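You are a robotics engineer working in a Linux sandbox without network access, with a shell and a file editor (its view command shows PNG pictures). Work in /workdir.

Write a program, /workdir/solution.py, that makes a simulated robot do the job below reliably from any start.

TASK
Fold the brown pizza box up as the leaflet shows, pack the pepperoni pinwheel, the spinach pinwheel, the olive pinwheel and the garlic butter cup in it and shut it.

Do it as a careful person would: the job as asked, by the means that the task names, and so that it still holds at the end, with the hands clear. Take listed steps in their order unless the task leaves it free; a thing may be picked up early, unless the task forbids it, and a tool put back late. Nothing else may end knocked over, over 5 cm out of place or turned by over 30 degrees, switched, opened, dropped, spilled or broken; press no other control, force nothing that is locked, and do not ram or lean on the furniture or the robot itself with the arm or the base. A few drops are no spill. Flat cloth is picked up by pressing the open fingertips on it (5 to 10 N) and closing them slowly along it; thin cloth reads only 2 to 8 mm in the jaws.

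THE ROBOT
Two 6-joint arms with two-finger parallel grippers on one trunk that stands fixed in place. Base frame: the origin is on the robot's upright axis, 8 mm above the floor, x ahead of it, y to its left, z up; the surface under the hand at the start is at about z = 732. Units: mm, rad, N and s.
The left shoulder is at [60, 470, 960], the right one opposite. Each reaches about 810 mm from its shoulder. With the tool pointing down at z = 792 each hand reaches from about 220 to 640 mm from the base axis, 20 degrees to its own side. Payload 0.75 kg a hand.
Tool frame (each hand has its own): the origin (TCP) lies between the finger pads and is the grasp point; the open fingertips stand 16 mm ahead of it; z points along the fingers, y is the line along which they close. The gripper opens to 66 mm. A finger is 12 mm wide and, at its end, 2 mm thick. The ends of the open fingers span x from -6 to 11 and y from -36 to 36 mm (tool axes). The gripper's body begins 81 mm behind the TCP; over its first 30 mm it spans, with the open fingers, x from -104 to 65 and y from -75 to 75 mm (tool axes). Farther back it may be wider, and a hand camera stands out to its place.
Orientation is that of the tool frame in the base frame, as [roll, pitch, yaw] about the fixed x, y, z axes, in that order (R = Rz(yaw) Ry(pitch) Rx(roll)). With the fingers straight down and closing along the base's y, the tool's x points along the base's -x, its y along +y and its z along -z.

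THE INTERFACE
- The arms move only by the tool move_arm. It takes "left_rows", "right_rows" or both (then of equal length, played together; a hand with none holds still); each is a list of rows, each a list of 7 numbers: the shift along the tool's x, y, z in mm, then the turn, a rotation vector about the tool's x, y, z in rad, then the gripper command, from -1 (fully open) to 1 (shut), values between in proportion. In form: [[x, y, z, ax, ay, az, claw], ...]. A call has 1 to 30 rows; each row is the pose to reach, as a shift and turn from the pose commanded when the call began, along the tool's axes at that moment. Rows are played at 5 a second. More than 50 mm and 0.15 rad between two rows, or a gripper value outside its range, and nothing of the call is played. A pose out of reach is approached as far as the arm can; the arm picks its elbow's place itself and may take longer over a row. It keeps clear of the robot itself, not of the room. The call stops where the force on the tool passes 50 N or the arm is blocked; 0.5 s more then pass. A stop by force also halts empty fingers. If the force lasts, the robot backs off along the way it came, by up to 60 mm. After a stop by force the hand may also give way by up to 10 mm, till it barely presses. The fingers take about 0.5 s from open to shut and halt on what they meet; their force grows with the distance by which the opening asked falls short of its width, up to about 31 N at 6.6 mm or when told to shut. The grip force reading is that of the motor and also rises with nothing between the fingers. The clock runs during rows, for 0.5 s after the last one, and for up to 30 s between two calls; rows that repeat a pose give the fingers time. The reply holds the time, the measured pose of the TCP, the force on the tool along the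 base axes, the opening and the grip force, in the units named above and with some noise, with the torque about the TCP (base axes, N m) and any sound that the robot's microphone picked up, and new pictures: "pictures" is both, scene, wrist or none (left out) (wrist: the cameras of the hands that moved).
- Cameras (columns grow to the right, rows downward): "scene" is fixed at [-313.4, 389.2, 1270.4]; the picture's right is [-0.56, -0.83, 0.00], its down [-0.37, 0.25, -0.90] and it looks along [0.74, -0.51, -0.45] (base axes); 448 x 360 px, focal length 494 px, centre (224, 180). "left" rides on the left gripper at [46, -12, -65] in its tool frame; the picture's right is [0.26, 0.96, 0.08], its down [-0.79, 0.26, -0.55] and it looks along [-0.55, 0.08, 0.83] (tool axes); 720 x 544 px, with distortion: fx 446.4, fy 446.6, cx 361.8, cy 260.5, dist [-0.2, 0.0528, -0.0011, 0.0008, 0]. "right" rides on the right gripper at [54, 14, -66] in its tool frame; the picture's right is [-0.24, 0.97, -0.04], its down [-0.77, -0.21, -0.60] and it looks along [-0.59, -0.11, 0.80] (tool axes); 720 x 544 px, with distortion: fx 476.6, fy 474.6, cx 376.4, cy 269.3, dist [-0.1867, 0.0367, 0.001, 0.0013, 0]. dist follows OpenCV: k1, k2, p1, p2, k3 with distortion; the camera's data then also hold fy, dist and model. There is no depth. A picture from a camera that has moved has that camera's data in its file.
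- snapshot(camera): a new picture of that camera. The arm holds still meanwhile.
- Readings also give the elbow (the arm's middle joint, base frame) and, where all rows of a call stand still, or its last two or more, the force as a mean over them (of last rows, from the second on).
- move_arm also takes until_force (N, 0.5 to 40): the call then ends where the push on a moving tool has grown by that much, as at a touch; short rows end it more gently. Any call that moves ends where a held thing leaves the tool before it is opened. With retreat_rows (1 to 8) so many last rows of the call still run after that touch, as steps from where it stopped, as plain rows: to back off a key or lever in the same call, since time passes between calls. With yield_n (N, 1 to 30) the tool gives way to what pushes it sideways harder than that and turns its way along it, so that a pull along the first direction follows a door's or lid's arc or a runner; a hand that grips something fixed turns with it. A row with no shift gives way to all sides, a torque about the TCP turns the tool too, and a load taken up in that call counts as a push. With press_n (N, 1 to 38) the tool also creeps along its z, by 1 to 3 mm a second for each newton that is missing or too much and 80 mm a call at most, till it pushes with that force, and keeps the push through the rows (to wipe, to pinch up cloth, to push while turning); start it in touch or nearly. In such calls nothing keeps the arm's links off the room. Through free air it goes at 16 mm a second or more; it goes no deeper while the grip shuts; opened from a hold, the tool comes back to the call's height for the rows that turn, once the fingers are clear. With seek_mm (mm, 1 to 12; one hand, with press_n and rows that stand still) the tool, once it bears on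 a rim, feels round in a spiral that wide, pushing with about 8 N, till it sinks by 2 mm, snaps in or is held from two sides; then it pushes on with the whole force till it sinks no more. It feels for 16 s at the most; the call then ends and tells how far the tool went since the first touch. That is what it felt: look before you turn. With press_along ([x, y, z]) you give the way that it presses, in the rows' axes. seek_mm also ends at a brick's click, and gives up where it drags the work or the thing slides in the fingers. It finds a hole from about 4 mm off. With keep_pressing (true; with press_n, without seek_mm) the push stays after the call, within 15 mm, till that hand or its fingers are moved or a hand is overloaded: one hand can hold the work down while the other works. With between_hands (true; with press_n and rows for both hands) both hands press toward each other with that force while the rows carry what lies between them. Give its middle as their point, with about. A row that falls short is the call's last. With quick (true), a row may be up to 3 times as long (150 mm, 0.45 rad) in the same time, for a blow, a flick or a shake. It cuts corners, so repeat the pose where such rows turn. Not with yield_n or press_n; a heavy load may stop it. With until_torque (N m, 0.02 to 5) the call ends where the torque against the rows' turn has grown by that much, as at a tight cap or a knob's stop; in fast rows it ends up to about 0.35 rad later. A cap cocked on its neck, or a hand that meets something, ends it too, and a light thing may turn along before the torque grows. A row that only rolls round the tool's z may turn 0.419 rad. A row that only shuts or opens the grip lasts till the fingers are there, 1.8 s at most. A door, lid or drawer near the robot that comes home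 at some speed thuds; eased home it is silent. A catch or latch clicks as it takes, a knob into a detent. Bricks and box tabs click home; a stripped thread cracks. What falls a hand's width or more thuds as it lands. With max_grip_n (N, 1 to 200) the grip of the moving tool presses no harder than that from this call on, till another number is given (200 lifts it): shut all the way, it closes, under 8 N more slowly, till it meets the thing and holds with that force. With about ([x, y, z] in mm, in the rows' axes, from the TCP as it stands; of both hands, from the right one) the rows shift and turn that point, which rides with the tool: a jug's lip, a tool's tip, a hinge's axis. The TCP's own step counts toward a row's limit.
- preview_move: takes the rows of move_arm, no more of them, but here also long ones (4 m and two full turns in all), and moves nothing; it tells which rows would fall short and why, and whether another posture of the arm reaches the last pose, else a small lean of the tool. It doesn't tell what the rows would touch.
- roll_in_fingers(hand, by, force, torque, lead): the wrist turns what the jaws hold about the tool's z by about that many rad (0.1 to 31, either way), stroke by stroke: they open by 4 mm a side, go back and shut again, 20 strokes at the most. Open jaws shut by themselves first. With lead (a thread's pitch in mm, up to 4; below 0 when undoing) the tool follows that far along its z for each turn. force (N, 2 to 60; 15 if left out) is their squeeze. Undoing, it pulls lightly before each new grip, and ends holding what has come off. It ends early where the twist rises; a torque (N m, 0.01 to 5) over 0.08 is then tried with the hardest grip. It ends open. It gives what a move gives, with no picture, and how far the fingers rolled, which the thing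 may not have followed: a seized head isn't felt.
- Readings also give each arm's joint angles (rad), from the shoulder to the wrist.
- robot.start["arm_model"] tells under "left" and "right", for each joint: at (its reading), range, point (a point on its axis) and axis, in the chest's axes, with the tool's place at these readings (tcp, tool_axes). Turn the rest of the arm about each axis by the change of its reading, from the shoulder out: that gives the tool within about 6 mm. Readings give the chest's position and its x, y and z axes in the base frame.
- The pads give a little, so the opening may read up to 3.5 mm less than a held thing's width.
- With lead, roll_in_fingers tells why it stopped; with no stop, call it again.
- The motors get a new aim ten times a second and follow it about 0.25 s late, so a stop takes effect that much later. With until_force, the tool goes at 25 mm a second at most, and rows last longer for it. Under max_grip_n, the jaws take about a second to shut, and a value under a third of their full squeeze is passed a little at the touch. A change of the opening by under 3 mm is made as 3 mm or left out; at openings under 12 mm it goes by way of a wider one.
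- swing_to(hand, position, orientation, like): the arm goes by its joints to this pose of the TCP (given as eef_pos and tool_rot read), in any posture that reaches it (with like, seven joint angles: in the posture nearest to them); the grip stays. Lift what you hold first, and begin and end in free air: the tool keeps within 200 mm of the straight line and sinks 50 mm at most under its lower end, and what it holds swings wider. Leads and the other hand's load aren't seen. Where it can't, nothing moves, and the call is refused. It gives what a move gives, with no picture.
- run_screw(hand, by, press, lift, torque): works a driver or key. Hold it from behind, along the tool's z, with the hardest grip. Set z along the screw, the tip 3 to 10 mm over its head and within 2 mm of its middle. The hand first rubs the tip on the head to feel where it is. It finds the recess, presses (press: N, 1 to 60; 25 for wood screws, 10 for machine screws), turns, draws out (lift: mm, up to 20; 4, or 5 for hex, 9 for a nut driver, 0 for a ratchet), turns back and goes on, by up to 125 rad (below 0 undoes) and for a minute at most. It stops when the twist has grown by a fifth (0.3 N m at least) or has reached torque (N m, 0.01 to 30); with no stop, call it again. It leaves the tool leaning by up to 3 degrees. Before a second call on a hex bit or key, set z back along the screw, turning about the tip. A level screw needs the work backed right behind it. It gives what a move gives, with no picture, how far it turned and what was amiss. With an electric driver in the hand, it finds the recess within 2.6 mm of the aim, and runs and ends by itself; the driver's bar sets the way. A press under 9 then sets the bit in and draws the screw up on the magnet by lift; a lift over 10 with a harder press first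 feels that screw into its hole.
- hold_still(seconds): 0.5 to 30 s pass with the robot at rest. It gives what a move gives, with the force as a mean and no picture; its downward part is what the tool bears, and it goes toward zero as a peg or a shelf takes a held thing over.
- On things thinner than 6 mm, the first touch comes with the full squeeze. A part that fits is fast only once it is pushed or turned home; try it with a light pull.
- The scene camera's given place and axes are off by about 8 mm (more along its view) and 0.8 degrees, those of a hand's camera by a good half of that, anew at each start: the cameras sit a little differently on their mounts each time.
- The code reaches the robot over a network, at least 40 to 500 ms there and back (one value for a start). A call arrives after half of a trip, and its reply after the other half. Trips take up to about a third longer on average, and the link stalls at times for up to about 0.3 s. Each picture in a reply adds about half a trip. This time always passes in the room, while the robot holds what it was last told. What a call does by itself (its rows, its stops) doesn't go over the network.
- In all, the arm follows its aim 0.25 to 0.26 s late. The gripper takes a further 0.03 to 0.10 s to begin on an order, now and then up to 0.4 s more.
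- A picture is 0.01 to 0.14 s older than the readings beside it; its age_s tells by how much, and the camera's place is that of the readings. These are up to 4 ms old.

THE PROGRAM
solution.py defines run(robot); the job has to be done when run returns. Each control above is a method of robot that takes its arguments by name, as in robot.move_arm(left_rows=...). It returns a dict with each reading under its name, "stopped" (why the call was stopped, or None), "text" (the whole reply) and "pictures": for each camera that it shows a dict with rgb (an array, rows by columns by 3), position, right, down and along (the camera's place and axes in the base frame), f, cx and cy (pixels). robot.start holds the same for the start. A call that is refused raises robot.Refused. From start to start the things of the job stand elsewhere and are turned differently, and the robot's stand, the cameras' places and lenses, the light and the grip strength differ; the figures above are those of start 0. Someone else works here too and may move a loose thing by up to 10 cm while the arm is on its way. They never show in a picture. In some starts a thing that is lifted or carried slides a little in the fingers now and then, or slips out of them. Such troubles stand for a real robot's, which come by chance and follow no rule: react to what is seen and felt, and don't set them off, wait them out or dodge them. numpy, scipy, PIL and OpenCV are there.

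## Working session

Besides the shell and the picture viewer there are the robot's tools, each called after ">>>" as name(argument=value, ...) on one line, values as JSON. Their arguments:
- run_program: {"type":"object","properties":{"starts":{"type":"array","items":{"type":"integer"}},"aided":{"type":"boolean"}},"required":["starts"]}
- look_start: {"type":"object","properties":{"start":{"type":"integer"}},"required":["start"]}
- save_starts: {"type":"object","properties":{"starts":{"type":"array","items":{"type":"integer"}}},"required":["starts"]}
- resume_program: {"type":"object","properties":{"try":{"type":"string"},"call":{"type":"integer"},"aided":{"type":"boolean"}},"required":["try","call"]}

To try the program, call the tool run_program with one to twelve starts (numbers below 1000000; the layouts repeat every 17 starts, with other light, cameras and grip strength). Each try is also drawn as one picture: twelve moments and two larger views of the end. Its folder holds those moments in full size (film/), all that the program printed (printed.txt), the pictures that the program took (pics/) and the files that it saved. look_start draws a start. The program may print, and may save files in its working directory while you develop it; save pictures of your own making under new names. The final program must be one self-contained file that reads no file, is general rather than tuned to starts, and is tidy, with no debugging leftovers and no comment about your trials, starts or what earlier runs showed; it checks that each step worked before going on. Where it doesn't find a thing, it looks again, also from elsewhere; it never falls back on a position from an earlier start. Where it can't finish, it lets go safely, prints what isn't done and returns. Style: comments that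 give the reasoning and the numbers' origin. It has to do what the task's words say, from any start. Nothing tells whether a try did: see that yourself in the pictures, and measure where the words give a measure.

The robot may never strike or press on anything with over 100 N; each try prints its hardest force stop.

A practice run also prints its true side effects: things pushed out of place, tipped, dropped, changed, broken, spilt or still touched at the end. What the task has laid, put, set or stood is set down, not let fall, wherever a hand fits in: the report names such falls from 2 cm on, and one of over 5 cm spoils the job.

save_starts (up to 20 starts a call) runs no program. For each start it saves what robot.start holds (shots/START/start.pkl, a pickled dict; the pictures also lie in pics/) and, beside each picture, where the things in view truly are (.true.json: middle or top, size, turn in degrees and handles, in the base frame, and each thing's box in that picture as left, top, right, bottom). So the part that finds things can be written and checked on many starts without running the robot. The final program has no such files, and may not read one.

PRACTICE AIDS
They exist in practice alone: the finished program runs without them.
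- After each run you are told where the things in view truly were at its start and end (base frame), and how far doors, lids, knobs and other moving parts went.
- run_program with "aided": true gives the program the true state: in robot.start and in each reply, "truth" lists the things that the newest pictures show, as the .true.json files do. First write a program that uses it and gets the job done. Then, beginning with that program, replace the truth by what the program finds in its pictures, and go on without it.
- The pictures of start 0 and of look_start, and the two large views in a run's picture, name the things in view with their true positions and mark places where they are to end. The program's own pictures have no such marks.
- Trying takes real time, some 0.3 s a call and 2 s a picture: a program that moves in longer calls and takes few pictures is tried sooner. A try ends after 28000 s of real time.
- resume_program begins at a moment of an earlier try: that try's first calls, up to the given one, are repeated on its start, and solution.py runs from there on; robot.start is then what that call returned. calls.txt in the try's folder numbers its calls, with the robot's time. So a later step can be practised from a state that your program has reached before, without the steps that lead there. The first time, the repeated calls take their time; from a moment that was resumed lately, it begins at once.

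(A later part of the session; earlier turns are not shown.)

```bash
cd /workdir && cat src/40_box.py src/50_see.py src/70_job.py
```

```text
# --------------------------------------------------------------------------- the box

# The box's frame: the origin is the middle of its floor, half way through the card; x points to
# the side that is far from the robot, y to the front wall, z up. All figures are those of the
# flat blank, measured in rectified pictures.
HALF_CARD = 1.5
SIDE, SIDE_EDGE = 91.0, 141.5
EAR = 93.5
FRONT, WALL_TOP, INNER, INNER_EDGE = 97.0, 147.3, 154.4, 202.0
BACK, LID, FLAP, FLAP_EDGE = -97.0, -147.5, -329.0, -371.0
WING, WING_EDGE = 86.3, 128.2
LOCKED = 90  # a crease given exactly this angle is held there by its neighbours


def _panels():
    """Name: (parent, a point on the crease, its axis, the convex outline, the outline's cut edges)."""
    def band(x0, y0, x1, y1):
        return [(-x0, y0), (x0, y0), (x1, y1), (-x1, y1)]

    panels = {
        "floor": (None, (0, 0), X, band(SIDE, BACK, SIDE, FRONT), ()),
        "front": ("floor", (0, FRONT), X, band(92.5, FRONT, 92.5, WALL_TOP), (1, 3)),
        "top": ("front", (0, WALL_TOP), X, band(88, WALL_TOP, 88, INNER), ()),
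        "inner": ("top", (0, INNER), X, band(88, INNER, 85.5, INNER_EDGE), (1, 2, 3)),
        "back": ("floor", (0, BACK), -X, band(SIDE, BACK, SIDE, LID), (1, 3)),
        "lid": ("back", (0, LID), -X, band(WING, LID, WING, FLAP), ()),
        "flap": ("lid", (0, FLAP), -X, band(81, FLAP, 70, FLAP_EDGE), (1, 2, 3)),
    }
    for name, s in (("far", 1), ("near", -1)):
        half = {
            "side": ("floor", (SIDE, 0), -s * Y, [(SIDE, -EAR), (SIDE_EDGE, -EAR), (SIDE_EDGE, EAR), (SIDE, EAR)], (1,)),
            "front ear": (name + " side", (0, EAR), X,
                          [(94, EAR), (139.3, EAR), (139.3, 133), (130, 152), (94, 152)], (1, 2, 3, 4)),
            "back ear": (name + " side", (0, -EAR), -X,
                         [(94, -EAR), (139.3, -EAR), (139.3, -131), (130, -150), (94, -150)], (1, 2, 3, 4)),
            "tab": ("inner", (0, INNER_EDGE), X, [(33, INNER_EDGE), (67, INNER_EDGE), (67, 205), (33, 205)], (2,)),
            "wing": ("lid", (WING, 0), -s * Y, [(WING, -322), (WING, -152.5), (101, -160), (112, -171), (121, -185),
                                                (WING_EDGE, -200), (WING_EDGE, -305.7)], (1, 2, 3, 4, 5, 6)),
        }
        for part, (parent, point, axis, outline, cuts) in half.items():
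            panels[f"{name} {part}"] = (parent, (s * point[0], point[1]), axis, [(s * x, y) for x, y in outline], cuts)
    return panels


class Panel:
    """A flat piece of card, in the frame of the flat blank."""

    def __init__(self, parent, point, axis, outline, cuts):
        self.parent, self.point, self.axis = parent, vec(*point, 0), axis
        self.corners = np.array([(x, y, 0.0) for x, y in outline])
        sides = np.roll(self.corners, -1, 0) - self.corners
        normals = unit(np.cross(sides, Z))
        normals *= np.sign(dot(self.corners - self.corners.mean(0), normals))[:, None]
        # The panel is where normal . point <= bound for all its faces, the two broad ones last.
        self.normals = np.vstack([normals, Z, -Z])
        self.bounds = np.r_[dot(self.corners, normals), HALF_CARD, HALF_CARD]
        counts = (np.linalg.norm(sides, axis=1) / RIM_STEP).astype(int)
        side = np.repeat(np.arange(len(sides)), counts)
        part = np.concatenate([(np.arange(count) + 0.5) / max(count, 1) for count in counts])
        self.rim = self.corners[side] + sides[side] * part[:, None]
        self.rim_normals, self.rim_is_cut = normals[side], np.isin(side, cuts)

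    def outside_by(self, points):
        """How far points in the panel's plane lie outside its outline; below 0 inside."""
        return (points @ self.normals[:-2].T - self.bounds[:-2]).max(-1)

    def depth(self, eye, rays):
        """How far along each ray the panel is met; infinite where it is missed."""
        slopes = rays @ self.normals.T + 1e-12
        crossings = (self.bounds - self.normals @ eye) / slopes
        enter, leave = np.where(slopes < 0, crossings, 0).max(-1), np.where(slopes > 0, crossings, np.inf).min(-1)
        return np.where(enter < leave, enter, np.inf)


RIM_STEP = 5  # mm between the points of an outline
PANELS = {name: Panel(*data) for name, data in _panels().items()}


def hanging_on(creases):
    """The panels that these creases move."""
    names = list(creases)
    for name, panel in PANELS.items():
        if panel.parent in names and name not in names:
            names.append(name)
    return names


class Box:
    """Where the box stands, and how far each crease is folded, in degrees."""

    def __init__(self, pose, angles=None):
        self.pose = pose
        self.angles = dict(angles or dict.fromkeys(PANELS, 0.0))

    def folded(self, angles):
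        return Box(self.pose, {**self.angles, **angles})

    def slid(self, x, y, yaw):
        return Box(self.pose @ frame(turn(Z, yaw), (x, y, 0)), self.angles)

    def panel(self, name):
        """The pose that takes a panel from the flat blank to where it is."""
        panel = PANELS[name]
        if panel.parent is None:
            return self.pose
        return self.panel(panel.parent) @ hinge(panel.point, panel.axis, self.angles[name])

    def depth(self, eye, points):
        """How far from the eye the nearest card is, looking toward each point."""
        rays, poses = unit(points - eye), {name: self.panel(name) for name in PANELS}
        return np.min([PANELS[name].depth(apply(inverse(pose), eye), rays @ pose[:3, :3])
                       for name, pose in poses.items()], 0)


# --------------------------------------------------------------------------- seeing the box

class Outline:
    """The edges that a view should show of some panels, if the box were as given.

    Most are seen against the table. Others are cut edges that stand before more card; these
    have no step in colour, but their corrugation shows as a dashed line.
    """

    def __init__(self, view, box, names=PANELS):
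        eye, parts = view.pose[:3, 3], []
        for name in names:
            panel, pose = PANELS[name], box.panel(name)
            out = unit(np.cross(np.cross(Z, panel.rim_normals), panel.rim - apply(inverse(pose), eye)))
            out *= np.where(dot(out, panel.rim_normals) < 0, -1, 1)[:, None]
            local = panel.rim + HALF_CARD * np.sign(out[:, 2:]) * Z  # the face whose edge shows farther out
            parts.append(([name] * len(local), local, apply(pose, local), apply(pose, panel.rim),
                          out @ pose[:3, :3].T, panel.rim_is_cut))
        name, local, points, middles, out, cut = (np.concatenate(part) for part in zip(*parts))
        own, beside, beyond = box.depth(eye, np.stack([middles, points + 0.1 * out, points + 5 * out])) - norm(middles - eye)
        free = np.isinf(beside) & np.isinf(beyond)
        self.view, self.names, self.local, self.points, self.out = view, name[free], local[free], points[free], out[free]
        self.dashed = middles[cut & ~free & (own > -5) & (beside > 8) & (middles[:, 2] > box.pose[2, 3] + 8)]

    def steps(self, width, moves=np.eye(4), every=1):
        """For each point, from -1 to 1, how clearly card ends within so many mm; NaN where it is not in sight."""
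        inside, outside = (apply_all(moves, (self.points + side * width * self.out)[::every]) for side in (-1, 1))
        step = self.view.at(self.view.tints, inside) - self.view.at(self.view.tints, outside)
        return np.clip(step.max(-1), -1, 1)

    def support(self):
        """For each point in sight, from 0 to 1, how well the picture bears it out."""
        steps = np.mean([self.steps(width) for width in (1.5, 3, 5)], 0)
        values = np.r_[steps, self.view.at(self.view.busy, self.dashed) / BUSY]
        return np.clip(values[np.isfinite(values)], 0, 1)

    def measure(self, reach):
        """Which points have an edge within so many pixels, where that is, and its normal."""
        pixels = self.view.project(self.points)
        normals = unit(self.view.project(self.points + 0.2 * self.out) - pixels)
        tangents = np.cross(self.out, unit(self.points - self.view.pose[:3, 3]))
        across = self.view.across(self.points, tangents)[1]
        normals = across * np.sign(dot(across, normals))[:, None]
        line = pixels[:, None] + normals[:, None] * np.arange(-reach - 1.0, reach + 2)[:, None]
        tints, blind = sample(self.view.tints, line), sample(self.view.blind, line, 1) > 0
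        offset, height = peak((tints[:, :-2] - tints[:, 2:]).max(-1) * ~(blind[:, :-2] | blind[:, 2:]))
        found = (height > 0.2) & ~blind[:, reach - 2:reach + 5].any(1)
        return found, (pixels + normals * offset[:, None])[found], normals[found]


def apply_all(poses, points):
    return points @ np.swapaxes(poses[..., :3, :3], -1, -2) + poses[..., None, :3, 3]


def search(views, box, reach, spin, names=PANELS):
    """Slides the box by up to (x, y) mm and turns it by up to so many degrees, to where its outline fits best."""
    span = vec(*np.broadcast_to(reach, 2), spin)
    for step in (16, 6, 2):
        if span[0] < step:
            continue
        outlines = [Outline(view, box, names) for view in views]
        steps = vec(step, step, step / 4)  # a degree moves the blank's ends by about 4 mm
        counts = np.ceil(span / steps)
        grid = np.stack(np.meshgrid(*(np.arange(-n, n + 1) for n in counts)), -1).reshape(-1, 3)
        scores = -0.6 * norm(grid / counts)  # what no edge tells stays as it was
        for first in range(0, len(grid), 2000):
            moves = np.array([box.slid(*by).pose for by in grid[first:first + 2000] * steps]) @ inverse(box.pose)
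            for outline in outlines:
                scores[first:first + 2000] += np.nansum(outline.steps(0.8 * step, moves, 1 + step // 6) - 0.3, 1)
        box, span = box.slid(*grid[scores.argmax()] * steps), 1.2 * steps
    return box


def scan(views, box, choices):
    """The box with some creases at those of the given angles that the views bear out best."""
    names = set(hanging_on(choices)) | {PANELS[name].parent for name in choices}
    trials = (box.folded(dict(zip(choices, angles))) for angles in itertools.product(*choices.values()))
    return max(trials, key=lambda trial: sum((Outline(view, trial, names).support() - 0.35).sum() for view in views))


def refine(views, box, doubt, unknown):
    """Fits the box's place, which is in doubt by so many mm, and its folded creases to the edges."""
    creases = [name for name, angle in box.angles.items() if name in unknown or 1 < abs(angle) != LOCKED]
    spread = np.r_[doubt, doubt, doubt / 3, [4] * len(creases)]

    def changed(x):
        return box.slid(*x[:3]).folded({name: box.angles[name] + by for name, by in zip(creases, x[3:])})

    def misses(x):
        trial, parts = changed(x), [3 * x / spread]
        poses = {name: trial.panel(name) for name in PANELS}
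        for outline, (found, pixels, normals) in edges:
            points = apply_all(np.array([poses[name] for name in outline.names[found]]), outline.local[found, None])
            parts.append(dot(outline.view.project(points[:, 0]) - pixels, normals))
        return np.concatenate(parts)

    x = np.zeros(len(spread))
    for reach in (14, 6):
        outlines = [Outline(view, changed(x)) for view in views]
        edges = [(outline, outline.measure(reach)) for outline in outlines if len(outline.points)]
        edges = [edge for edge in edges if edge[1][0].any()]
        x = least_squares(misses, x, loss="soft_l1", f_scale=reach / 6, max_nfev=10).x
    return changed(x)


def borne_out(views, box, names=PANELS, points=30):
    """Whether enough of these panels' edges are in sight, and most of them where they should be."""
    support = np.concatenate([Outline(view, box, names).support() for view in views])
    return len(support) >= points and support.mean() > 0.6


def fit_box(views, box, creases, reach):
    """The box as the views show it, or None. It may be off by `reach` mm, and these creases anywhere in their ranges."""
    if not views:
        return None
    box = search(views, box, reach, reach / 5, [name for name in PANELS if name not in hanging_on(creases)])
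    parents = {name: np.arange(*creases[name], 9.0) for name in creases if set(hanging_on([name])[1:]) & set(creases)}
    for name in creases.keys() - parents.keys():
        box = scan(views, box, {**parents, name: np.arange(*creases[name], 3.0)})
        if parents:
            box = scan(views, box, {each: box.angles[each] + np.arange(-6, 7, 2) for each in [*parents, name]})
    box = refine(views, box, min(reach, 10), creases)
    if borne_out(views, box) and all(borne_out(views, box, hanging_on([name]), 10) for name in creases):
        return box
    return None


def calibrate(cameras, surveys):
    """Fits the joints' offsets, the cameras' mounts and the table's height to views of the flat blank.

    Each survey is a box and the views of it while it lay there; the boxes are put right too.
    The fingertips in the pictures tie each camera to its hand.
    """
    # How far off these are as a rule: six joints in mrad, the mount in mm and mrad, then the height and places.
    spread = np.r_[np.tile([8, 6, 6, 25, 25, 25, 3.5, 3.5, 3.5, 6, 6, 6], 2), [50] * (1 + 3 * len(surveys))]
    guesses = [box.pose for box, _ in surveys]
    sightings = [(box, view, view.camera.finger_edges(view)) for box, views in surveys for view in views]

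    def adopt(x):
        for camera, own in zip(cameras, x[:24].reshape(2, 12)):
            camera.arm.offsets, camera.mount = own[:6] / 1000, camera.reported_mount @ nudge(own[6:])
        for (box, _), guess, by in zip(surveys, guesses, x[25:].reshape(-1, 3)):
            box.pose = Box(shift(x[24] * Z) @ guess).slid(*by).pose
        for _, view, _ in sightings:
            view.pose = view.camera.arm.pose(view.q) @ view.camera.mount

    def misses(x):
        adopt(x)
        parts = [2 * scale * x / spread]
        for (box, view, fingers), (outline, (found, pixels, normals)) in zip(sightings, edges):
            parts.append(dot(view.project(apply(box.pose, outline.local[found])) - pixels, normals))
            parts.append(0.3 * dot(view.project(fingers[0], view.camera.mount) - fingers[1], fingers[2]))
        return np.concatenate(parts)

    # At first the views disagree by some centimetres, so each finds the blank by itself.
    outlines = [Outline(view, search([view], box, 64, 8)) for box, view, _ in sightings]
    x = np.zeros(len(spread))
    for reach, scale in ((24, 8), (16, 3), (8, 1.5), (5, 0.7)):
        edges = [(outline, outline.measure(reach)) for outline in outlines]
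        x = least_squares(misses, x, loss="soft_l1", f_scale=scale, max_nfev=12).x
        adopt(x)
        for _, view, _ in sightings:
            view.camera.place(view)
        outlines = [Outline(view, box) for box, view, _ in sightings]


# --------------------------------------------------------------------------- looking and moving about

BENCH_X, BENCH_Z = 186, 858  # the robot keeps its hands out of x < 175, z < 850; the rest is for joint offsets
FULL_GRIP = 200
# The corners of the hand's rail, of its camera and of the housing opposite (tool frame).
HAND = np.array([corner for block in (((-33, 33), (-75, 75), (-110, -81)), ((40, 65), (-26, 26), (-85, -58)),
                                      ((-104, -55), (-24, 24), (-135, -93))) for corner in itertools.product(*block)])


def clear_of_bench(pose):
    corners = apply(pose, HAND)
    return not np.any((corners[:, 0] < BENCH_X) & (corners[:, 2] < BENCH_Z))


def leaning(toward, degrees, camera_side):
    """Tool axes with the fingers down and the hand's body leaning toward a level direction."""
    return pointing(-sin(degrees) * unit(toward) - cos(degrees) * Z, camera_side)


class Station:
    """The robot at the table: it knows where the box is, and how to get the hands there."""

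    def __init__(self, robot):
        self.rig = Rig(robot)
        self.left, self.right = self.arms = [self.rig.arms[name] for name in HANDS]
        self.cameras = {arm: HandCamera(self.rig, arm) for arm in self.arms}
        self.play = self.rig.play
        self.box = Box(shift((380, -150, 742)))  # the middle of where it is searched for
        self.surveys = []

    @property
    def table(self):
        return self.box.pose[2, 3] - HALF_CARD

    def other(self, arm):
        return self.left if arm is self.right else self.right

    def lifted(self, pose, height):
        """The pose, raised if need be till the fingertips are so high over the table."""
        return shift(max(0, self.table + height - apply(pose, TIP)[2]) * Z) @ pose

    def away(self, arm, pose=None):
        """A way up from the work and to a pose in free air; without one, to the arm's own side."""
        way = Way(arm).stay(2 if arm.push.any() else 1, push=0 * Z)
        corners = np.vstack([apply(self.box.panel(name), panel.corners) for name, panel in PANELS.items()])
        near = corners[norm((corners - way.end[:3, 3]) * LEVEL) < 180, 2]
        raised = self.lifted(way.end, max(110, near.max(initial=0) + 40 - self.table))
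        way.line(shift(10 * unit((arm.points[0] - raised[:3, 3]) * LEVEL)) @ raised, 150)
        return way.swing(frame(pointing(-Z, -Y), (350, arm.side * 330, 930)) if pose is None else pose, OPEN)

    def over(self, arm, pose, opening=OPEN, height=75):
        """A way that lifts the hand over the walls and brings it above a pose.

        The arm follows a quarter of a second late, so it pauses at each corner.
        """
        way = Way(arm).stay(2 if arm.push.any() else 1, push=0 * Z)
        if norm(way.end[:3, 3] - pose[:3, 3]) < 20:
            height = 15
        above = self.lifted(pose, height)
        way.line(self.lifted(way.end, height)).stay(1)
        if np.abs(arm.solve(above)[0] - arm.aim).max() < 1:
            return way.line(above, 150, opening).stay(1)
        return way.line(self.lifted(way.end, height + 30)).swing(shift(30 * Z) @ above, opening).stay(1).line(above)

    def let_go(self):
        """After trouble: opens both hands, draws them back along their fingers and takes them away."""
        for _ in range(3):
            with suppress(Failed):
                self.rig.anchor()
                self.play(*(Way(arm).stay(3, max(arm.opening, min(arm.gap + 20, OPEN))) for arm in self.arms),
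                          max_grip_n=FULL_GRIP)
                for arm in self.arms:
                    back = arm.pose() @ shift(-80 * Z)
                    if arm.reaches(back) and clear_of_bench(back):
                        self.play(Way(arm).line(back, 50))
                self.play(*(self.away(arm) for arm in self.arms))
                return

    def view_from(self, arm, *vantage):
        """A list of one view from a vantage, or of none if the arm cannot get there."""
        pose = self.cameras[arm].vantage(*vantage)
        if not arm.reaches(pose):
            return []
        self.play(self.away(arm, pose).stay(1))
        return [self.cameras[arm].look()]

    def survey_blank(self, height):
        """Looks at the flat blank with the wrists turned every way, and calibrates on all such views so far."""
        views = []
        for arm in (self.right, self.left):
            self.play(self.away(self.other(arm), frame(pointing(-Z, -X), (330, -arm.side * 450, 960))))
            along = np.clip(apply(inverse(self.box.pose), arm.points[0])[1] / 5, -20, 100)
            for roll, short, higher in ((-145, 120, 90), (-75, 40, 0), (0, -60, 60), (0, 200, 0), (75, 40, 0), (145, 200, 0)):
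                views += self.view_from(arm, apply(self.box.pose, (0, along, 0)), roll, short, height + higher)
        self.surveys.append((Box(self.box.pose), views))
        calibrate(list(self.cameras.values()), self.surveys)
        self.box = Box(self.surveys[-1][0].pose)
        return all(borne_out([view for view in views if view.camera.arm is arm], self.box, points=300)
                   for arm in self.arms)

    def find_blank(self):
        pictures = self.rig.robot.start["pictures"]
        views = [View(pictures["scene"])] + [self.cameras[arm].view(pictures[arm.name]) for arm in self.arms]
        self.rig.anchor()
        for _ in range(3):
            self.box = search(views, self.box, (160, 300), 32)
            if self.survey_blank(350):
                return
            views = self.surveys.pop()[1]
        raise Failed("no flat box is seen with its lid toward the right hand")

    def look(self, arms, creases=None, reach=14, views=()):
        """Brings the box up to date from where these hands are or, if that is not conclusive, from above.

        `creases` gives the range of each crease whose angle is not known.
        """
        held = any(arm.push.any() for arm in self.arms)
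        views = [*views, *(self.cameras[arm].look() for arm in arms)]
        box = fit_box(views, self.box, creases or {}, 3 if held else reach)
        if box is None:
            self.look_from_above(creases, views if held else [])
        else:
            self.box = box

    def look_from_above(self, creases=None, views=()):
        free = [arm for arm in self.arms if not arm.push.any()]
        views, box = list(views), None
        for roll in (0, 70, -70):
            for arm in free:
                views += self.view_from(arm, apply(self.box.pose, (0, 90 * arm.side - 60, 0)), roll)
            box = fit_box(views, self.box, creases or {}, 130 if len(free) == 2 else 14)
            if box is not None:
                break
        self.play(*(self.away(arm) for arm in free))
        if box is None:
            raise Failed("the box cannot be made out")
        self.box = box
```

```bash
cd /workdir && cat src/75_fold.py
```

```text
# --------------------------------------------------------------------------- folding

SET = 0.6  # a crease held for 8 s keeps this share of its angle; under about 13 degrees it keeps none
LIFTED = 9  # from this angle on, a fingertip fits under a panel's edge


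class Folder(Station):
    """Slides, holds and folds the box."""

    outward = 0

    def holding(self, arm, x, y, lean=32):
        """The pose with both fingertips on the card, which keep it from turning, and the hand leaning to its own side."""
        behind = Y * arm.side
        return self.box.pose @ tip_at((x, y, HALF_CARD + 5 * sin(lean)), leaning(behind, lean, -behind))

    def pressing(self, arm, pose, force, opening=OPEN):
        return self.over(arm, pose, opening).line(shift(12 * Z) @ pose).line(pose, 30).stay(2, push=-force * Z)

    def hold(self, arm, x, y, lean=32, force=18):
        """Presses the box on the table, after a look at where it now is."""
        view = self.cameras[self.other(arm)].look()
        self.play(self.away(self.other(arm)))
        self.play(self.over(arm, self.holding(arm, x, y, lean)))
        self.look([arm], views=[view])
        self.play(self.pressing(arm, self.holding(arm, x, y, lean), force))

    @property
    def overhang(self):
        """How far the folded flap leans out over the end of the lid."""
        return (FLAP - FLAP_EDGE) * max(0, cos(self.box.angles["flap"])) * (self.box.angles["flap"] > 45)

    def foothold(self, arm):
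        """The pose in which a hand presses on its half of the box to slide it, not too near the robot."""
        y, lean = (-260, 20) if arm is self.right else (150 * (self.box.angles["front"] < LIFTED), 32)
        return self.holding(arm, np.clip(340 - apply(self.box.pose, (0, y, 0))[0], 0, 48), y, lean)

    def slide(self, arms, move, spin):
        path = [shift(move * part) @ hinge(self.box.pose[:3, 3], Z, spin * part)
                for part in np.linspace(0, 1, int((norm(move) + 5 * abs(spin)) / 8) + 2)]
        poses = {arm: self.foothold(arm) for arm in arms}
        self.play(*(self.pressing(arm, pose, 8) for arm, pose in poses.items()))
        self.play(*(Way(arm).stay(1, push=3 * unit((path[-1] @ pose - pose)[:3, 3]) - 8 * Z)
                    .through([step @ pose for step in path]).stay(2) for arm, pose in poses.items()))
        self.box.pose = path[-1] @ self.box.pose

    def move_box(self, x, y, yaw):
        """Slides the box to a place under the fingertips of both hands."""
        def remainder():
            pose = self.box.pose
            return vec(x, y, pose[2, 3]) - pose[:3, 3], yaw - np.degrees(rotvec(pose[:3, :3])[2])

        def is_there():
            move, spin = remainder()
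            return abs(move[0]) < 10 and abs(move[1]) < 15 and abs(spin) < 3

        for _ in range(12):
            if is_there():
                return
            arms = self.arms if self.left.reaches(shift(-15 * Y) @ self.foothold(self.left)) else [self.right]
            # The hand that is more in the other's way goes first.
            for arm in sorted(arms, key=lambda arm: norm((arm.pose() - self.foothold(self.other(arm)))[:3, 3])):
                self.play(self.over(arm, self.foothold(arm), height=100))
            self.look(arms)
            move, spin = remainder()
            part = min(1, 140 / (norm(move) + 1))
            self.slide(arms, *((move * part, spin * part) if len(arms) == 2 else (70 * Y, 0)))
            self.play(*(self.over(arm, shift(100 * Z) @ Way(arm).end) for arm in arms))
            self.look(arms, reach=32)
        raise Failed("the box does not slide to where both hands reach it")

    def crease(self, name, along):
        """A frame on a crease: x points out along the unfolded panel, z to where it folds."""
        panel = PANELS[name]
        out = np.cross(Z, panel.axis)
        axes = np.column_stack([out, np.cross(Z, out), Z])
        return self.box.panel(panel.parent) @ frame(axes, panel.point + np.abs(panel.axis) * along)

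    def scoop(self, name, along, camera_side, lean=12):
        """A function that gives the pose with the outer fingertip at (out, up) from a crease."""
        crease = self.crease(name, along)
        axes = leaning(crease[:3, 0], lean, self.box.pose[:3, :3] @ camera_side)
        side = OPEN / 2 * np.sign(axes[:, 1] @ crease[:3, 0])
        return lambda out, up: tip_at(apply(crease, (out, 0, up)), axes, side)

    def prise_up(self, arm, name, length, along, camera_side, to, forces):
        """Lifts the edge of a panel that lies flat on the table, `length` from its crease; tells if that worked."""
        for force in forces:
            self.play(self.over(arm, self.scoop(name, along, camera_side)(length, 0)))
            self.look([arm])
            if self.walk_under(arm, self.crease(name, along), length, camera_side, to, force):
                return True
        return False

    def walk_under(self, arm, crease, length, camera_side, to, force):
        axes, outward, aside = crease[:3, :3], crease[:3, 0], self.box.pose[:3, :3] @ camera_side
        holder = self.other(arm)

        def at(angle, lean, tilt, yaw, off=0 * X):
            slopes = np.tan(np.radians((lean, tilt, yaw)))
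            tool = pointing(slopes[1] * aside - slopes[0] * outward - Z, aside - slopes[2] * outward)
            edge = apply(crease, turn(-Y, angle) @ (length, 0, -HALF_CARD) + off)
            return tip_at(edge - 5 * tool[:, 0], tool, OPEN / 2 * np.sign(tool[:, 1] @ outward))

        def brace(newtons):
            return Way(holder).stay(3).stay(5, push=holder.push * Z + newtons * outward)

        corner, stepped, under = (10, 0, 14), (10, 15, 14), (16, 15, -5)
        beside = at(0, *corner, (7 + self.overhang, 0, 14))
        way = self.over(arm, beside).line(beside)
        self.play(way.line(at(0, *corner, 7 * X), 30).stay(2, push=-8 * Z))
        way = Way(arm).line(at(0, *corner), 15).stay(5, push=axes @ (-force, 0, -8))
        way.line(at(0, *corner, Z), 1, push=-force * outward)
        self.play(way.line(at(0, *corner, 3.7 * Z), 5, push=axes @ (-force, 0, 1)), brace(force - 3))
        self.play(Way(arm).line(at(0, *stepped, 4 * Z), 15).stay(2).line(at(0, *under, 4.5 * Z), 15))
        if arm.lag @ outward > 9:
            self.play(Way(arm).by(20 * Z, 30, push=0 * Z), brace(0))
            return False
        way = Way(arm).stay(2, push=axes @ (-8, 0, 1))
        for angle in np.linspace(np.degrees(7 / length), to, 8):
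            way.line(at(angle, *under), 6 + angle / 3, push=axes @ turn(-Y, angle) @ (-8, 0, 3))
        self.play(way, brace(4))
        return True

    def touching(self, name, angle, pose, hull):
        """Moves a pose along a panel's normal till a finger just touches its outer face."""
        panel = self.box.folded({name: angle}).panel(name)
        local = apply(inverse(panel) @ pose, hull)
        depth = local[PANELS[name].outside_by(local) < 0, 2].max(initial=local[:4, 2].max())
        pose = shift(-(depth + HALF_CARD) * panel[:3, 2]) @ pose
        return pose @ shift(-max(0, self.table + 3 - apply(pose, hull)[:, 2].min()) * Z)

    def bend(self, arm, name, at, radius, to, force, most, opening=OPEN, dwell=8):
        """Pushes a panel round its crease, keeps it there till the crease has set, and lets it back."""
        axes, begin = self.crease(name, 0)[:3, :3], self.box.angles[name]
        hull = finger_hull(np.sign(at(radius, 0)[:3, 1] @ axes @ (1, 0, -1)), opening, 1)

        def pose(angle):
            return self.touching(name, angle, at(radius * cos(angle), radius * sin(angle)), hull)

        def off(angle):
            return shift(12 * unit(axes @ turn(-Y, angle) @ -Z * LEVEL)) @ pose(angle)

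        way = self.over(arm, off(begin), opening, 70).line(off(begin)).stay(1)
        for angle in np.linspace(begin, to, int(abs(to - begin) / 8) + 2):
            way.line(pose(angle), 50, push=axes @ turn(-Y, angle) @ (-2 * force * max(0, 1 - angle / 60), 0, force))
        self.play(way, max_grip_n=FULL_GRIP)
        normal, until = axes @ turn(-Y, to) @ Z, self.rig.reply["clock"] + dwell
        while self.rig.reply["clock"] < until:
            force = np.clip(force + 0.8 * arm.lag @ normal, 0, most)
            self.play(Way(arm).stay(2, push=force * normal))
        way, rest = Way(arm), max(begin, SET * to)
        for angle in np.linspace(to, rest - 8, 5)[1:]:
            way.line(pose(angle), 60, push=0 * Z)
        self.play(way.line(off(rest - 8)).line(self.lifted(way.end, 75)))
        self.box.angles[name] = rest

    def raise_panel(self, arm, name, length, alongs, camera_side, to, most, wanted):
        for force in (13.5, 15, 16.5, 18, 18, 18, 18, 18):
            if self.box.angles[name] >= wanted:
                return
            outward, views = self.crease(name, 0)[:3, 0], []
            if self.box.angles[name] < LIFTED:
                self.box.angles[name] = 0
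                self.prise_up(arm, name, length, alongs[0], camera_side, 50, [force])
                self.rig.wait(3)
                self.play(Way(arm).by(26 * outward, 30, push=0 * Z))
            else:
                self.bend(arm, name, self.scoop(name, alongs[1], camera_side), length - 11, to, 4, most, dwell=13)
                views.append(self.cameras[arm].look())
                self.play(Way(arm).by(30 * Z - 45 * outward + 25 * arm.side * Y).stay(1))
                to, wanted = to + 2, wanted - 5
                self.box.angles.update(dict.fromkeys(hanging_on([name])[1:], -7))
            self.look([arm], {name: (0, 120)}, views=views)
        raise Failed(f"the {name} does not stand up")

    def raise_side(self, name):
        side, x, place = (1, -25, FIRST_PLACE) if name == "far side" else (-1, 15, (414 + self.outward, 20, -9))
        self.move_box(*place)
        self.hold(self.right, x, -12)
        self.raise_panel(self.left, name, SIDE_EDGE - SIDE, (45, 82), -Y, 147, 24, 81)

    def fold_ear(self, arm, name):
        behind, opening = self.box.pose[:3, 1] * arm.side, 32

        def at(out, up):
            crease = self.crease(name, np.sign(PANELS[name].corners[0, 0]) * (SIDE + 14))
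            outside = unit(crease[:3, :3] @ (up, 0, -out))
            axes = leaning((outside + 0.5 * behind) * LEVEL, 14, -behind)
            return tip_at(apply(crease, (out, 0, up)), axes, -opening / 2 * np.sign(axes[:, 1] @ crease[:3, 2]))

        for more in (0, 3, 6):
            self.bend(arm, name, at, 45, 154 if "back" in name else 140 + more, 1, 2, opening)
            self.look([arm], {name: (-36, 120)})
            if self.box.angles[name] > 72:
                return
        raise Failed(f"the {name} does not stay folded")

    def fold_ears(self, end, again=False):
        arm = self.left if end == "front" else self.right
        self.move_box(*TRAY_PLACE)
        self.hold(self.other(arm), 0, -30 if end == "front" else 30, force=12)
        for name in (f"far {end} ear", f"near {end} ear"):
            if again or self.box.angles[name] < 72:
                self.box.angles[name] = min(self.box.angles[name], 72)
                self.fold_ear(arm, name)

    def raise_front(self):
        arm, angle = self.left, self.box.angles["front"]
        if angle < LIFTED:
            self.box.angles["front"] = 0
            self.move_box(*TRAY_PLACE)
        self.hold(self.right, 0, -19)
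        if angle < LIFTED and not self.prise_up(arm, "front", INNER_EDGE - FRONT, 0, -X, 20, (11.5, 13, 14.5, 16)):
            raise Failed("the finger keeps slipping off the front wall")
        at, inward = self.scoop("front", 0, -X, 38), -self.box.pose[:3, 1]
        way = Way(arm) if angle < LIFTED else self.over(arm, at(125, 8)).line(at(125, 8)).line(at(95, 8), 40)
        way.line(at(98 * cos(32), 98 * sin(32)), 30, push=inward).stay(2).line(at(32, 24), 40).stay(2)
        self.play(way.line(at(18, 36), 40, push=3 * inward).line(at(HALF_CARD, 40), 40, push=5 * inward))
        self.rig.wait(8)
        self.play(Way(arm).line(at(60, 60), 70, push=0 * Z).line(at(140, 80)))
        self.look([arm], {"front": (0, 90)})
        if self.box.angles["front"] < 35:
            raise Failed("the front wall does not stay up")

    def right_sides(self):
        for name in ("far side", "near side"):
            at = self.scoop(name, 74, -Y, 0)
            self.play(self.over(self.left, at(20, 60), height=105))
            self.bend(self.left, name, at, 38, 94, 2, 3, dwell=1)

    def astride(self, out, up, opening, lean):
        """The left hand astride the front wall, with its inner fingertip at (out, up) from the wall's foot."""
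        crease = self.crease("front", 30)
        axes = leaning(crease[:3, 0], lean, -self.box.pose[:3, 0])
        return tip_at(apply(crease, (out, 0, up)), axes, -opening / 2 * np.sign(axes[:, 1] @ crease[:3, 0]))

    def roll_over(self):
        arm, outward = self.left, self.box.pose[:3, 1]
        if not self.right.push.any():
            self.hold(self.right, 0, -19)
        self.right_sides()
        if self.box.angles["top"] + self.box.angles["inner"] < 60:
            path = [(86 * cos(angle), 86 * sin(angle), 46, 15) for angle in (35, 50, 60, 70, 80, 90)]
        else:
            path = [(out - 52, up + 41, OPEN, 38) for out, up in ((90, 24), (32, 24), (18, 36), (4, 44))]
        way = self.over(arm, self.astride(100, *path[0][1:]), path[0][2], 115).line(self.astride(100, *path[0][1:]))
        for point in path:
            way.line(self.astride(*point), 50)
        self.play(way, max_grip_n=FULL_GRIP)
        self.box.angles.update(front=58, top=50, inner=20)  # where it would spring back to
        for angle, radius in ((60, 32), (40, 26), (20, 22), (0, 22), (-20, 28), (-40, 36)):
            out = -7 - radius * cos(angle) - HALF_CARD * sin(-angle)
            up = 51 + (radius + 3 * (angle > 0)) * sin(angle) + HALF_CARD * cos(angle)
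            lean = np.interp(angle, (-50, 0), (0, 15))
            opening = (6 - out) / cos(lean) if angle < 0 else 44
            push = np.interp(angle, (0, 60), (7, 3)) * (-sin(angle) * outward - cos(angle) * Z)
            self.play(Way(arm).line(self.astride(out, up, opening, lean), 15, opening, push).stay(15 if angle == 0 else 1))
        self.play(Way(self.right).stay(2, push=0 * Z).by(65 * Z - 20 * Y).by(-50 * Y))
        self.rig.heard = ""
        self.play(Way(arm).line(self.astride(-27, 3, 30, -7), 20, 30, -5 * Z).stay(10))
        self.play(Way(arm).stay(1, push=0 * Z).line(self.astride(-3.5, 6, 0, -5), 15, 0).stay(2))
        self.box.angles.update(front=89, top=76, inner=102)
        self.lock_tabs()

    def lock_tabs(self):
        self.box = self.box.slid(0, apply(inverse(self.box.pose) @ self.left.pose(), TIP)[1] - (FRONT - 3), 0)
        spot = self.box.pose @ tip_at((-70, FRONT - 5, 54), leaning(-X, 28, -Y))
        outward = self.box.pose[:3, 1]
        self.play(self.over(self.right, shift(-130 * outward) @ spot, 0, 85))
        for _ in range(3):
            self.play(Way(self.right).line(shift(30 * Z) @ spot).stay(1).line(shift(12 * Z) @ spot, 40)
                      .line(spot, 20).stay(4, push=-12 * Z))
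            if self.right.lag[2] < 8:
                break
            spot = shift(5 * np.sign(self.right.lag @ outward) * outward) @ spot  # it slipped off the wall
            self.play(Way(self.right).stay(2, push=0 * Z).by(30 * Z))
        for force in (18, 25, 31, 31):
            self.play(Way(self.right).stay(6, push=-force * Z).stay(20), Way(self.left).stay(1), max_grip_n=9)
            self.play(Way(self.left).stay(1, opening=14).stay(8), max_grip_n=FULL_GRIP)
            if "click" in self.rig.heard:
                break
            self.play(Way(self.left).stay(1, opening=0).stay(3))
        self.play(Way(self.left).line(self.astride(-22, 18, 36, 0), 30, 36), Way(self.right).stay(4, push=-24 * Z))
        self.rig.wait(4)
        self.play(Way(self.right).stay(4, push=0 * Z).by(30 * Z).stay(1).by(-130 * Y))
        locked = "click" in self.rig.heard
        self.play(Way(self.left).line(self.astride(-36, 18, OPEN, 8), 30, OPEN))
        if not locked:
            self.play(self.pressing(self.right, self.holding(self.right, 0, -19), 12))
        self.play(Way(self.left).by(90 * Z, 50))
        self.play(self.away(self.left))
        if not locked:
            raise Failed("the tabs do not click into their slots")
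        self.box.angles.update({name: LOCKED for name in PANELS
                                if name.endswith(("side", "front ear", "front", "top", "inner"))})

    def raise_back(self, dwell):
        """Lifts the lid by its far end till the back wall stands, and lets it back to where it rests."""
        arm, flat = self.right, self.box.angles["flap"] < 45
        length = BACK - FLAP_EDGE if flat else BACK - FLAP + HALF_CARD
        self.lay_lid()
        if not self.prise_up(arm, "back", length, 0, -X, np.degrees((16 if flat else 28) / length), (9, 10.5, 12, 13.5)):
            raise Failed("the finger keeps slipping off the lid")
        at = self.scoop("back", 0, -X, 38)
        way = Way(arm)
        for angle, radius in ((13, length - 6), (24, length - 12), (34, 208)):
            way.line(at(radius * cos(angle), radius * sin(angle)), 35, push=0 * Z).stay(1)
        for angle in range(42, 99, 8):
            way.line(at(208 * cos(angle), 208 * sin(angle)), 70)
        self.play(way.line(at(-45, 200), 50))
        self.rig.wait(dwell)
        way = Way(arm)
        for angle, radius in ((85, 208), (70, 208), (55, 208), (40, 212), (36, 300)):
            way.line(at(radius * cos(angle), radius * sin(angle)))
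        self.play(way)
        self.box.angles.update(back=36, lid=2)
        self.look_from_above({"back": (0, 60)})
        if self.box.angles["back"] < 15:
            raise Failed("the back wall does not come up")

    def lay_lid(self):
        """Presses a raised lid back on the table with the inner finger, till its crease has given in."""
        if not self.left.push.any():
            self.hold(self.left, 0, 0)
        if self.box.angles["back"] + self.box.angles["lid"] > LIFTED:
            poses, radius = [], 225 if self.box.angles["flap"] < 45 else 205
            for angle in np.linspace(55, 0, 8):
                lean = angle / 4 - 4
                at = self.scoop("back", 0, -X, lean)
                poses.append(at(radius * cos(angle) + OPEN * cos(lean), radius * sin(angle) - OPEN * sin(lean) + 2))
            way = self.away(self.right, shift(50 * Z) @ poses[0])
            for pose in poses:
                way.line(pose, 70)
            self.play(way.stay(2, push=-4 * Z))
            self.rig.wait(15)
            self.play(Way(self.right).stay(2, push=0 * Z).by(80 * Z))
        self.box.angles.update(back=0, lid=0)

    def crease_back(self):
        if self.box.angles["back"] < 15 < self.box.angles["lid"]:  # an ear has held the wall down
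            self.lay_lid()
            self.fold_ears("back", again=True)
        if self.box.angles["back"] < 15:
            self.move_box(*LID_PLACE)
            self.raise_back(1)
        self.lay_lid()

    def fold_wing(self, name):
        side, x, place = (1, -25, LID_PLACE) if name == "far wing" else (-1, 15, (378 + self.outward, 170, 8))
        self.move_box(*place)
        self.hold(self.left, x, -192, lean=26)
        self.raise_panel(self.right, name, WING_EDGE - WING, (-262, -298), Y, 150, 14, 85)

    def fold_flap(self):
        self.move_box(400 + self.outward, 175, 0)
        self.hold(self.left, 10, -184, lean=28)
        self.raise_panel(self.right, "flap", FLAP - FLAP_EDGE, (0, -50), -X, 122, 8, 66)

    def open_lid(self):
        if self.box.angles["back"] + self.box.angles["lid"] < LIFTED:
            self.move_box(*PACK_PLACE)
        self.raise_back(8)
        self.play(self.away(self.left))

    def shut(self):
        arm, forward = self.right, self.box.pose[:3, 1]
        back, lid, flap = (self.box.angles[name] for name in ("back", "lid", "flap"))

        def guide(y, up):
            return self.box.pose @ tip_at((0, FRONT + y, up), leaning(Y, 42, -Y)) @ shift(-5 * X)

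        def on_flap(angle):
            panel = Box(shift(-FRONT * Y)).folded({"back": 90, "lid": 70, "flap": angle}).panel("flap")
            return guide(*apply(panel, (0, FLAP - 27, -HALF_CARD))[1:])

        def at(back, lid, along=56):
            point = apply(self.box.folded({"back": back, "lid": lid}).panel("lid"), (0, LID - along, -HALF_CARD))
            axes = leaning(-forward, np.interp(back + lid, (95, 130, 161, 180), (50, 38, 36, 20)), -self.box.pose[:3, 0])
            return tip_at(point, axes, OPEN / 2)

        self.play(self.over(self.left, guide(8, 42)).line(guide(8, 42), 40).line(guide(3, 42), 30))
        behind = shift(10 * Z - 25 * forward) @ at(back - 6, lid, 215)
        self.play(self.away(arm, shift(50 * Z - 20 * forward) @ behind).line(behind).stay(2), max_grip_n=FULL_GRIP)
        way, nearest = Way(arm).line(at(back - 6, lid, 190)), np.interp(lid, (15, 40), (56, 10))
        for part in np.linspace(0, 1, 8):
            angles = back + (90 - back) * part, lid + 16 * part
            way.line(at(*angles, np.interp(sum(angles), (45, 70, 82, 102), (165, 150, 130, nearest))), 40)
        for angle in np.linspace(lid + 16, 71, 4)[1:]:
            way.line(at(90, angle), 30, push=-1.5 * Z)
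        self.box.angles.update(back=90, lid=70)
        self.play(way.stay(2))
        way = Way(self.left).line(guide(28, 50)).line(guide(28, 110)).stay(1)
        for angle in np.linspace(flap - 25, 108, 5):
            way.line(on_flap(angle), 25, push=-3 * forward * (angle > flap))
        self.play(way, Way(arm).stay(len(way.steps) - 4).stay(3, push=3 * forward - 1.5 * Z))
        self.play(Way(arm).line(at(90, 82, 58), 6, push=3 * forward - 3 * Z),
                  Way(self.left).line(guide(-15, 63), 7).stay(4))
        self.play(Way(self.left).line(guide(14, 65), 40, push=0 * Z).stay(1).line(guide(10, 42)).line(guide(3, 42), 30),
                  Way(arm).stay(2, push=-3 * Z))
        self.box.angles.update({name: LOCKED for name in PANELS if not name.endswith(("floor", "tab"))})
        self.play(Way(arm).line(at(90, 90, 60), 12).stay(5, push=3 * forward - 12 * Z))
        self.rig.wait(15)
        self.play(Way(arm).stay(3, push=0 * Z).by(30 * Z - 10 * forward, 10))
        self.play(*(self.away(arm) for arm in self.arms))
        self.rig.wait(20)
        self.look_from_above({"back": (45, 91), "lid": (30, 96)})
        if min(self.box.angles["back"], self.box.angles["lid"]) < 84:
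            raise Failed("the lid does not stay shut")


FIRST_PLACE, TRAY_PLACE, LID_PLACE, PACK_PLACE = (375, 105, 0), (392, -15, 0), (370, 140, 0), (394, 70, 0)
```

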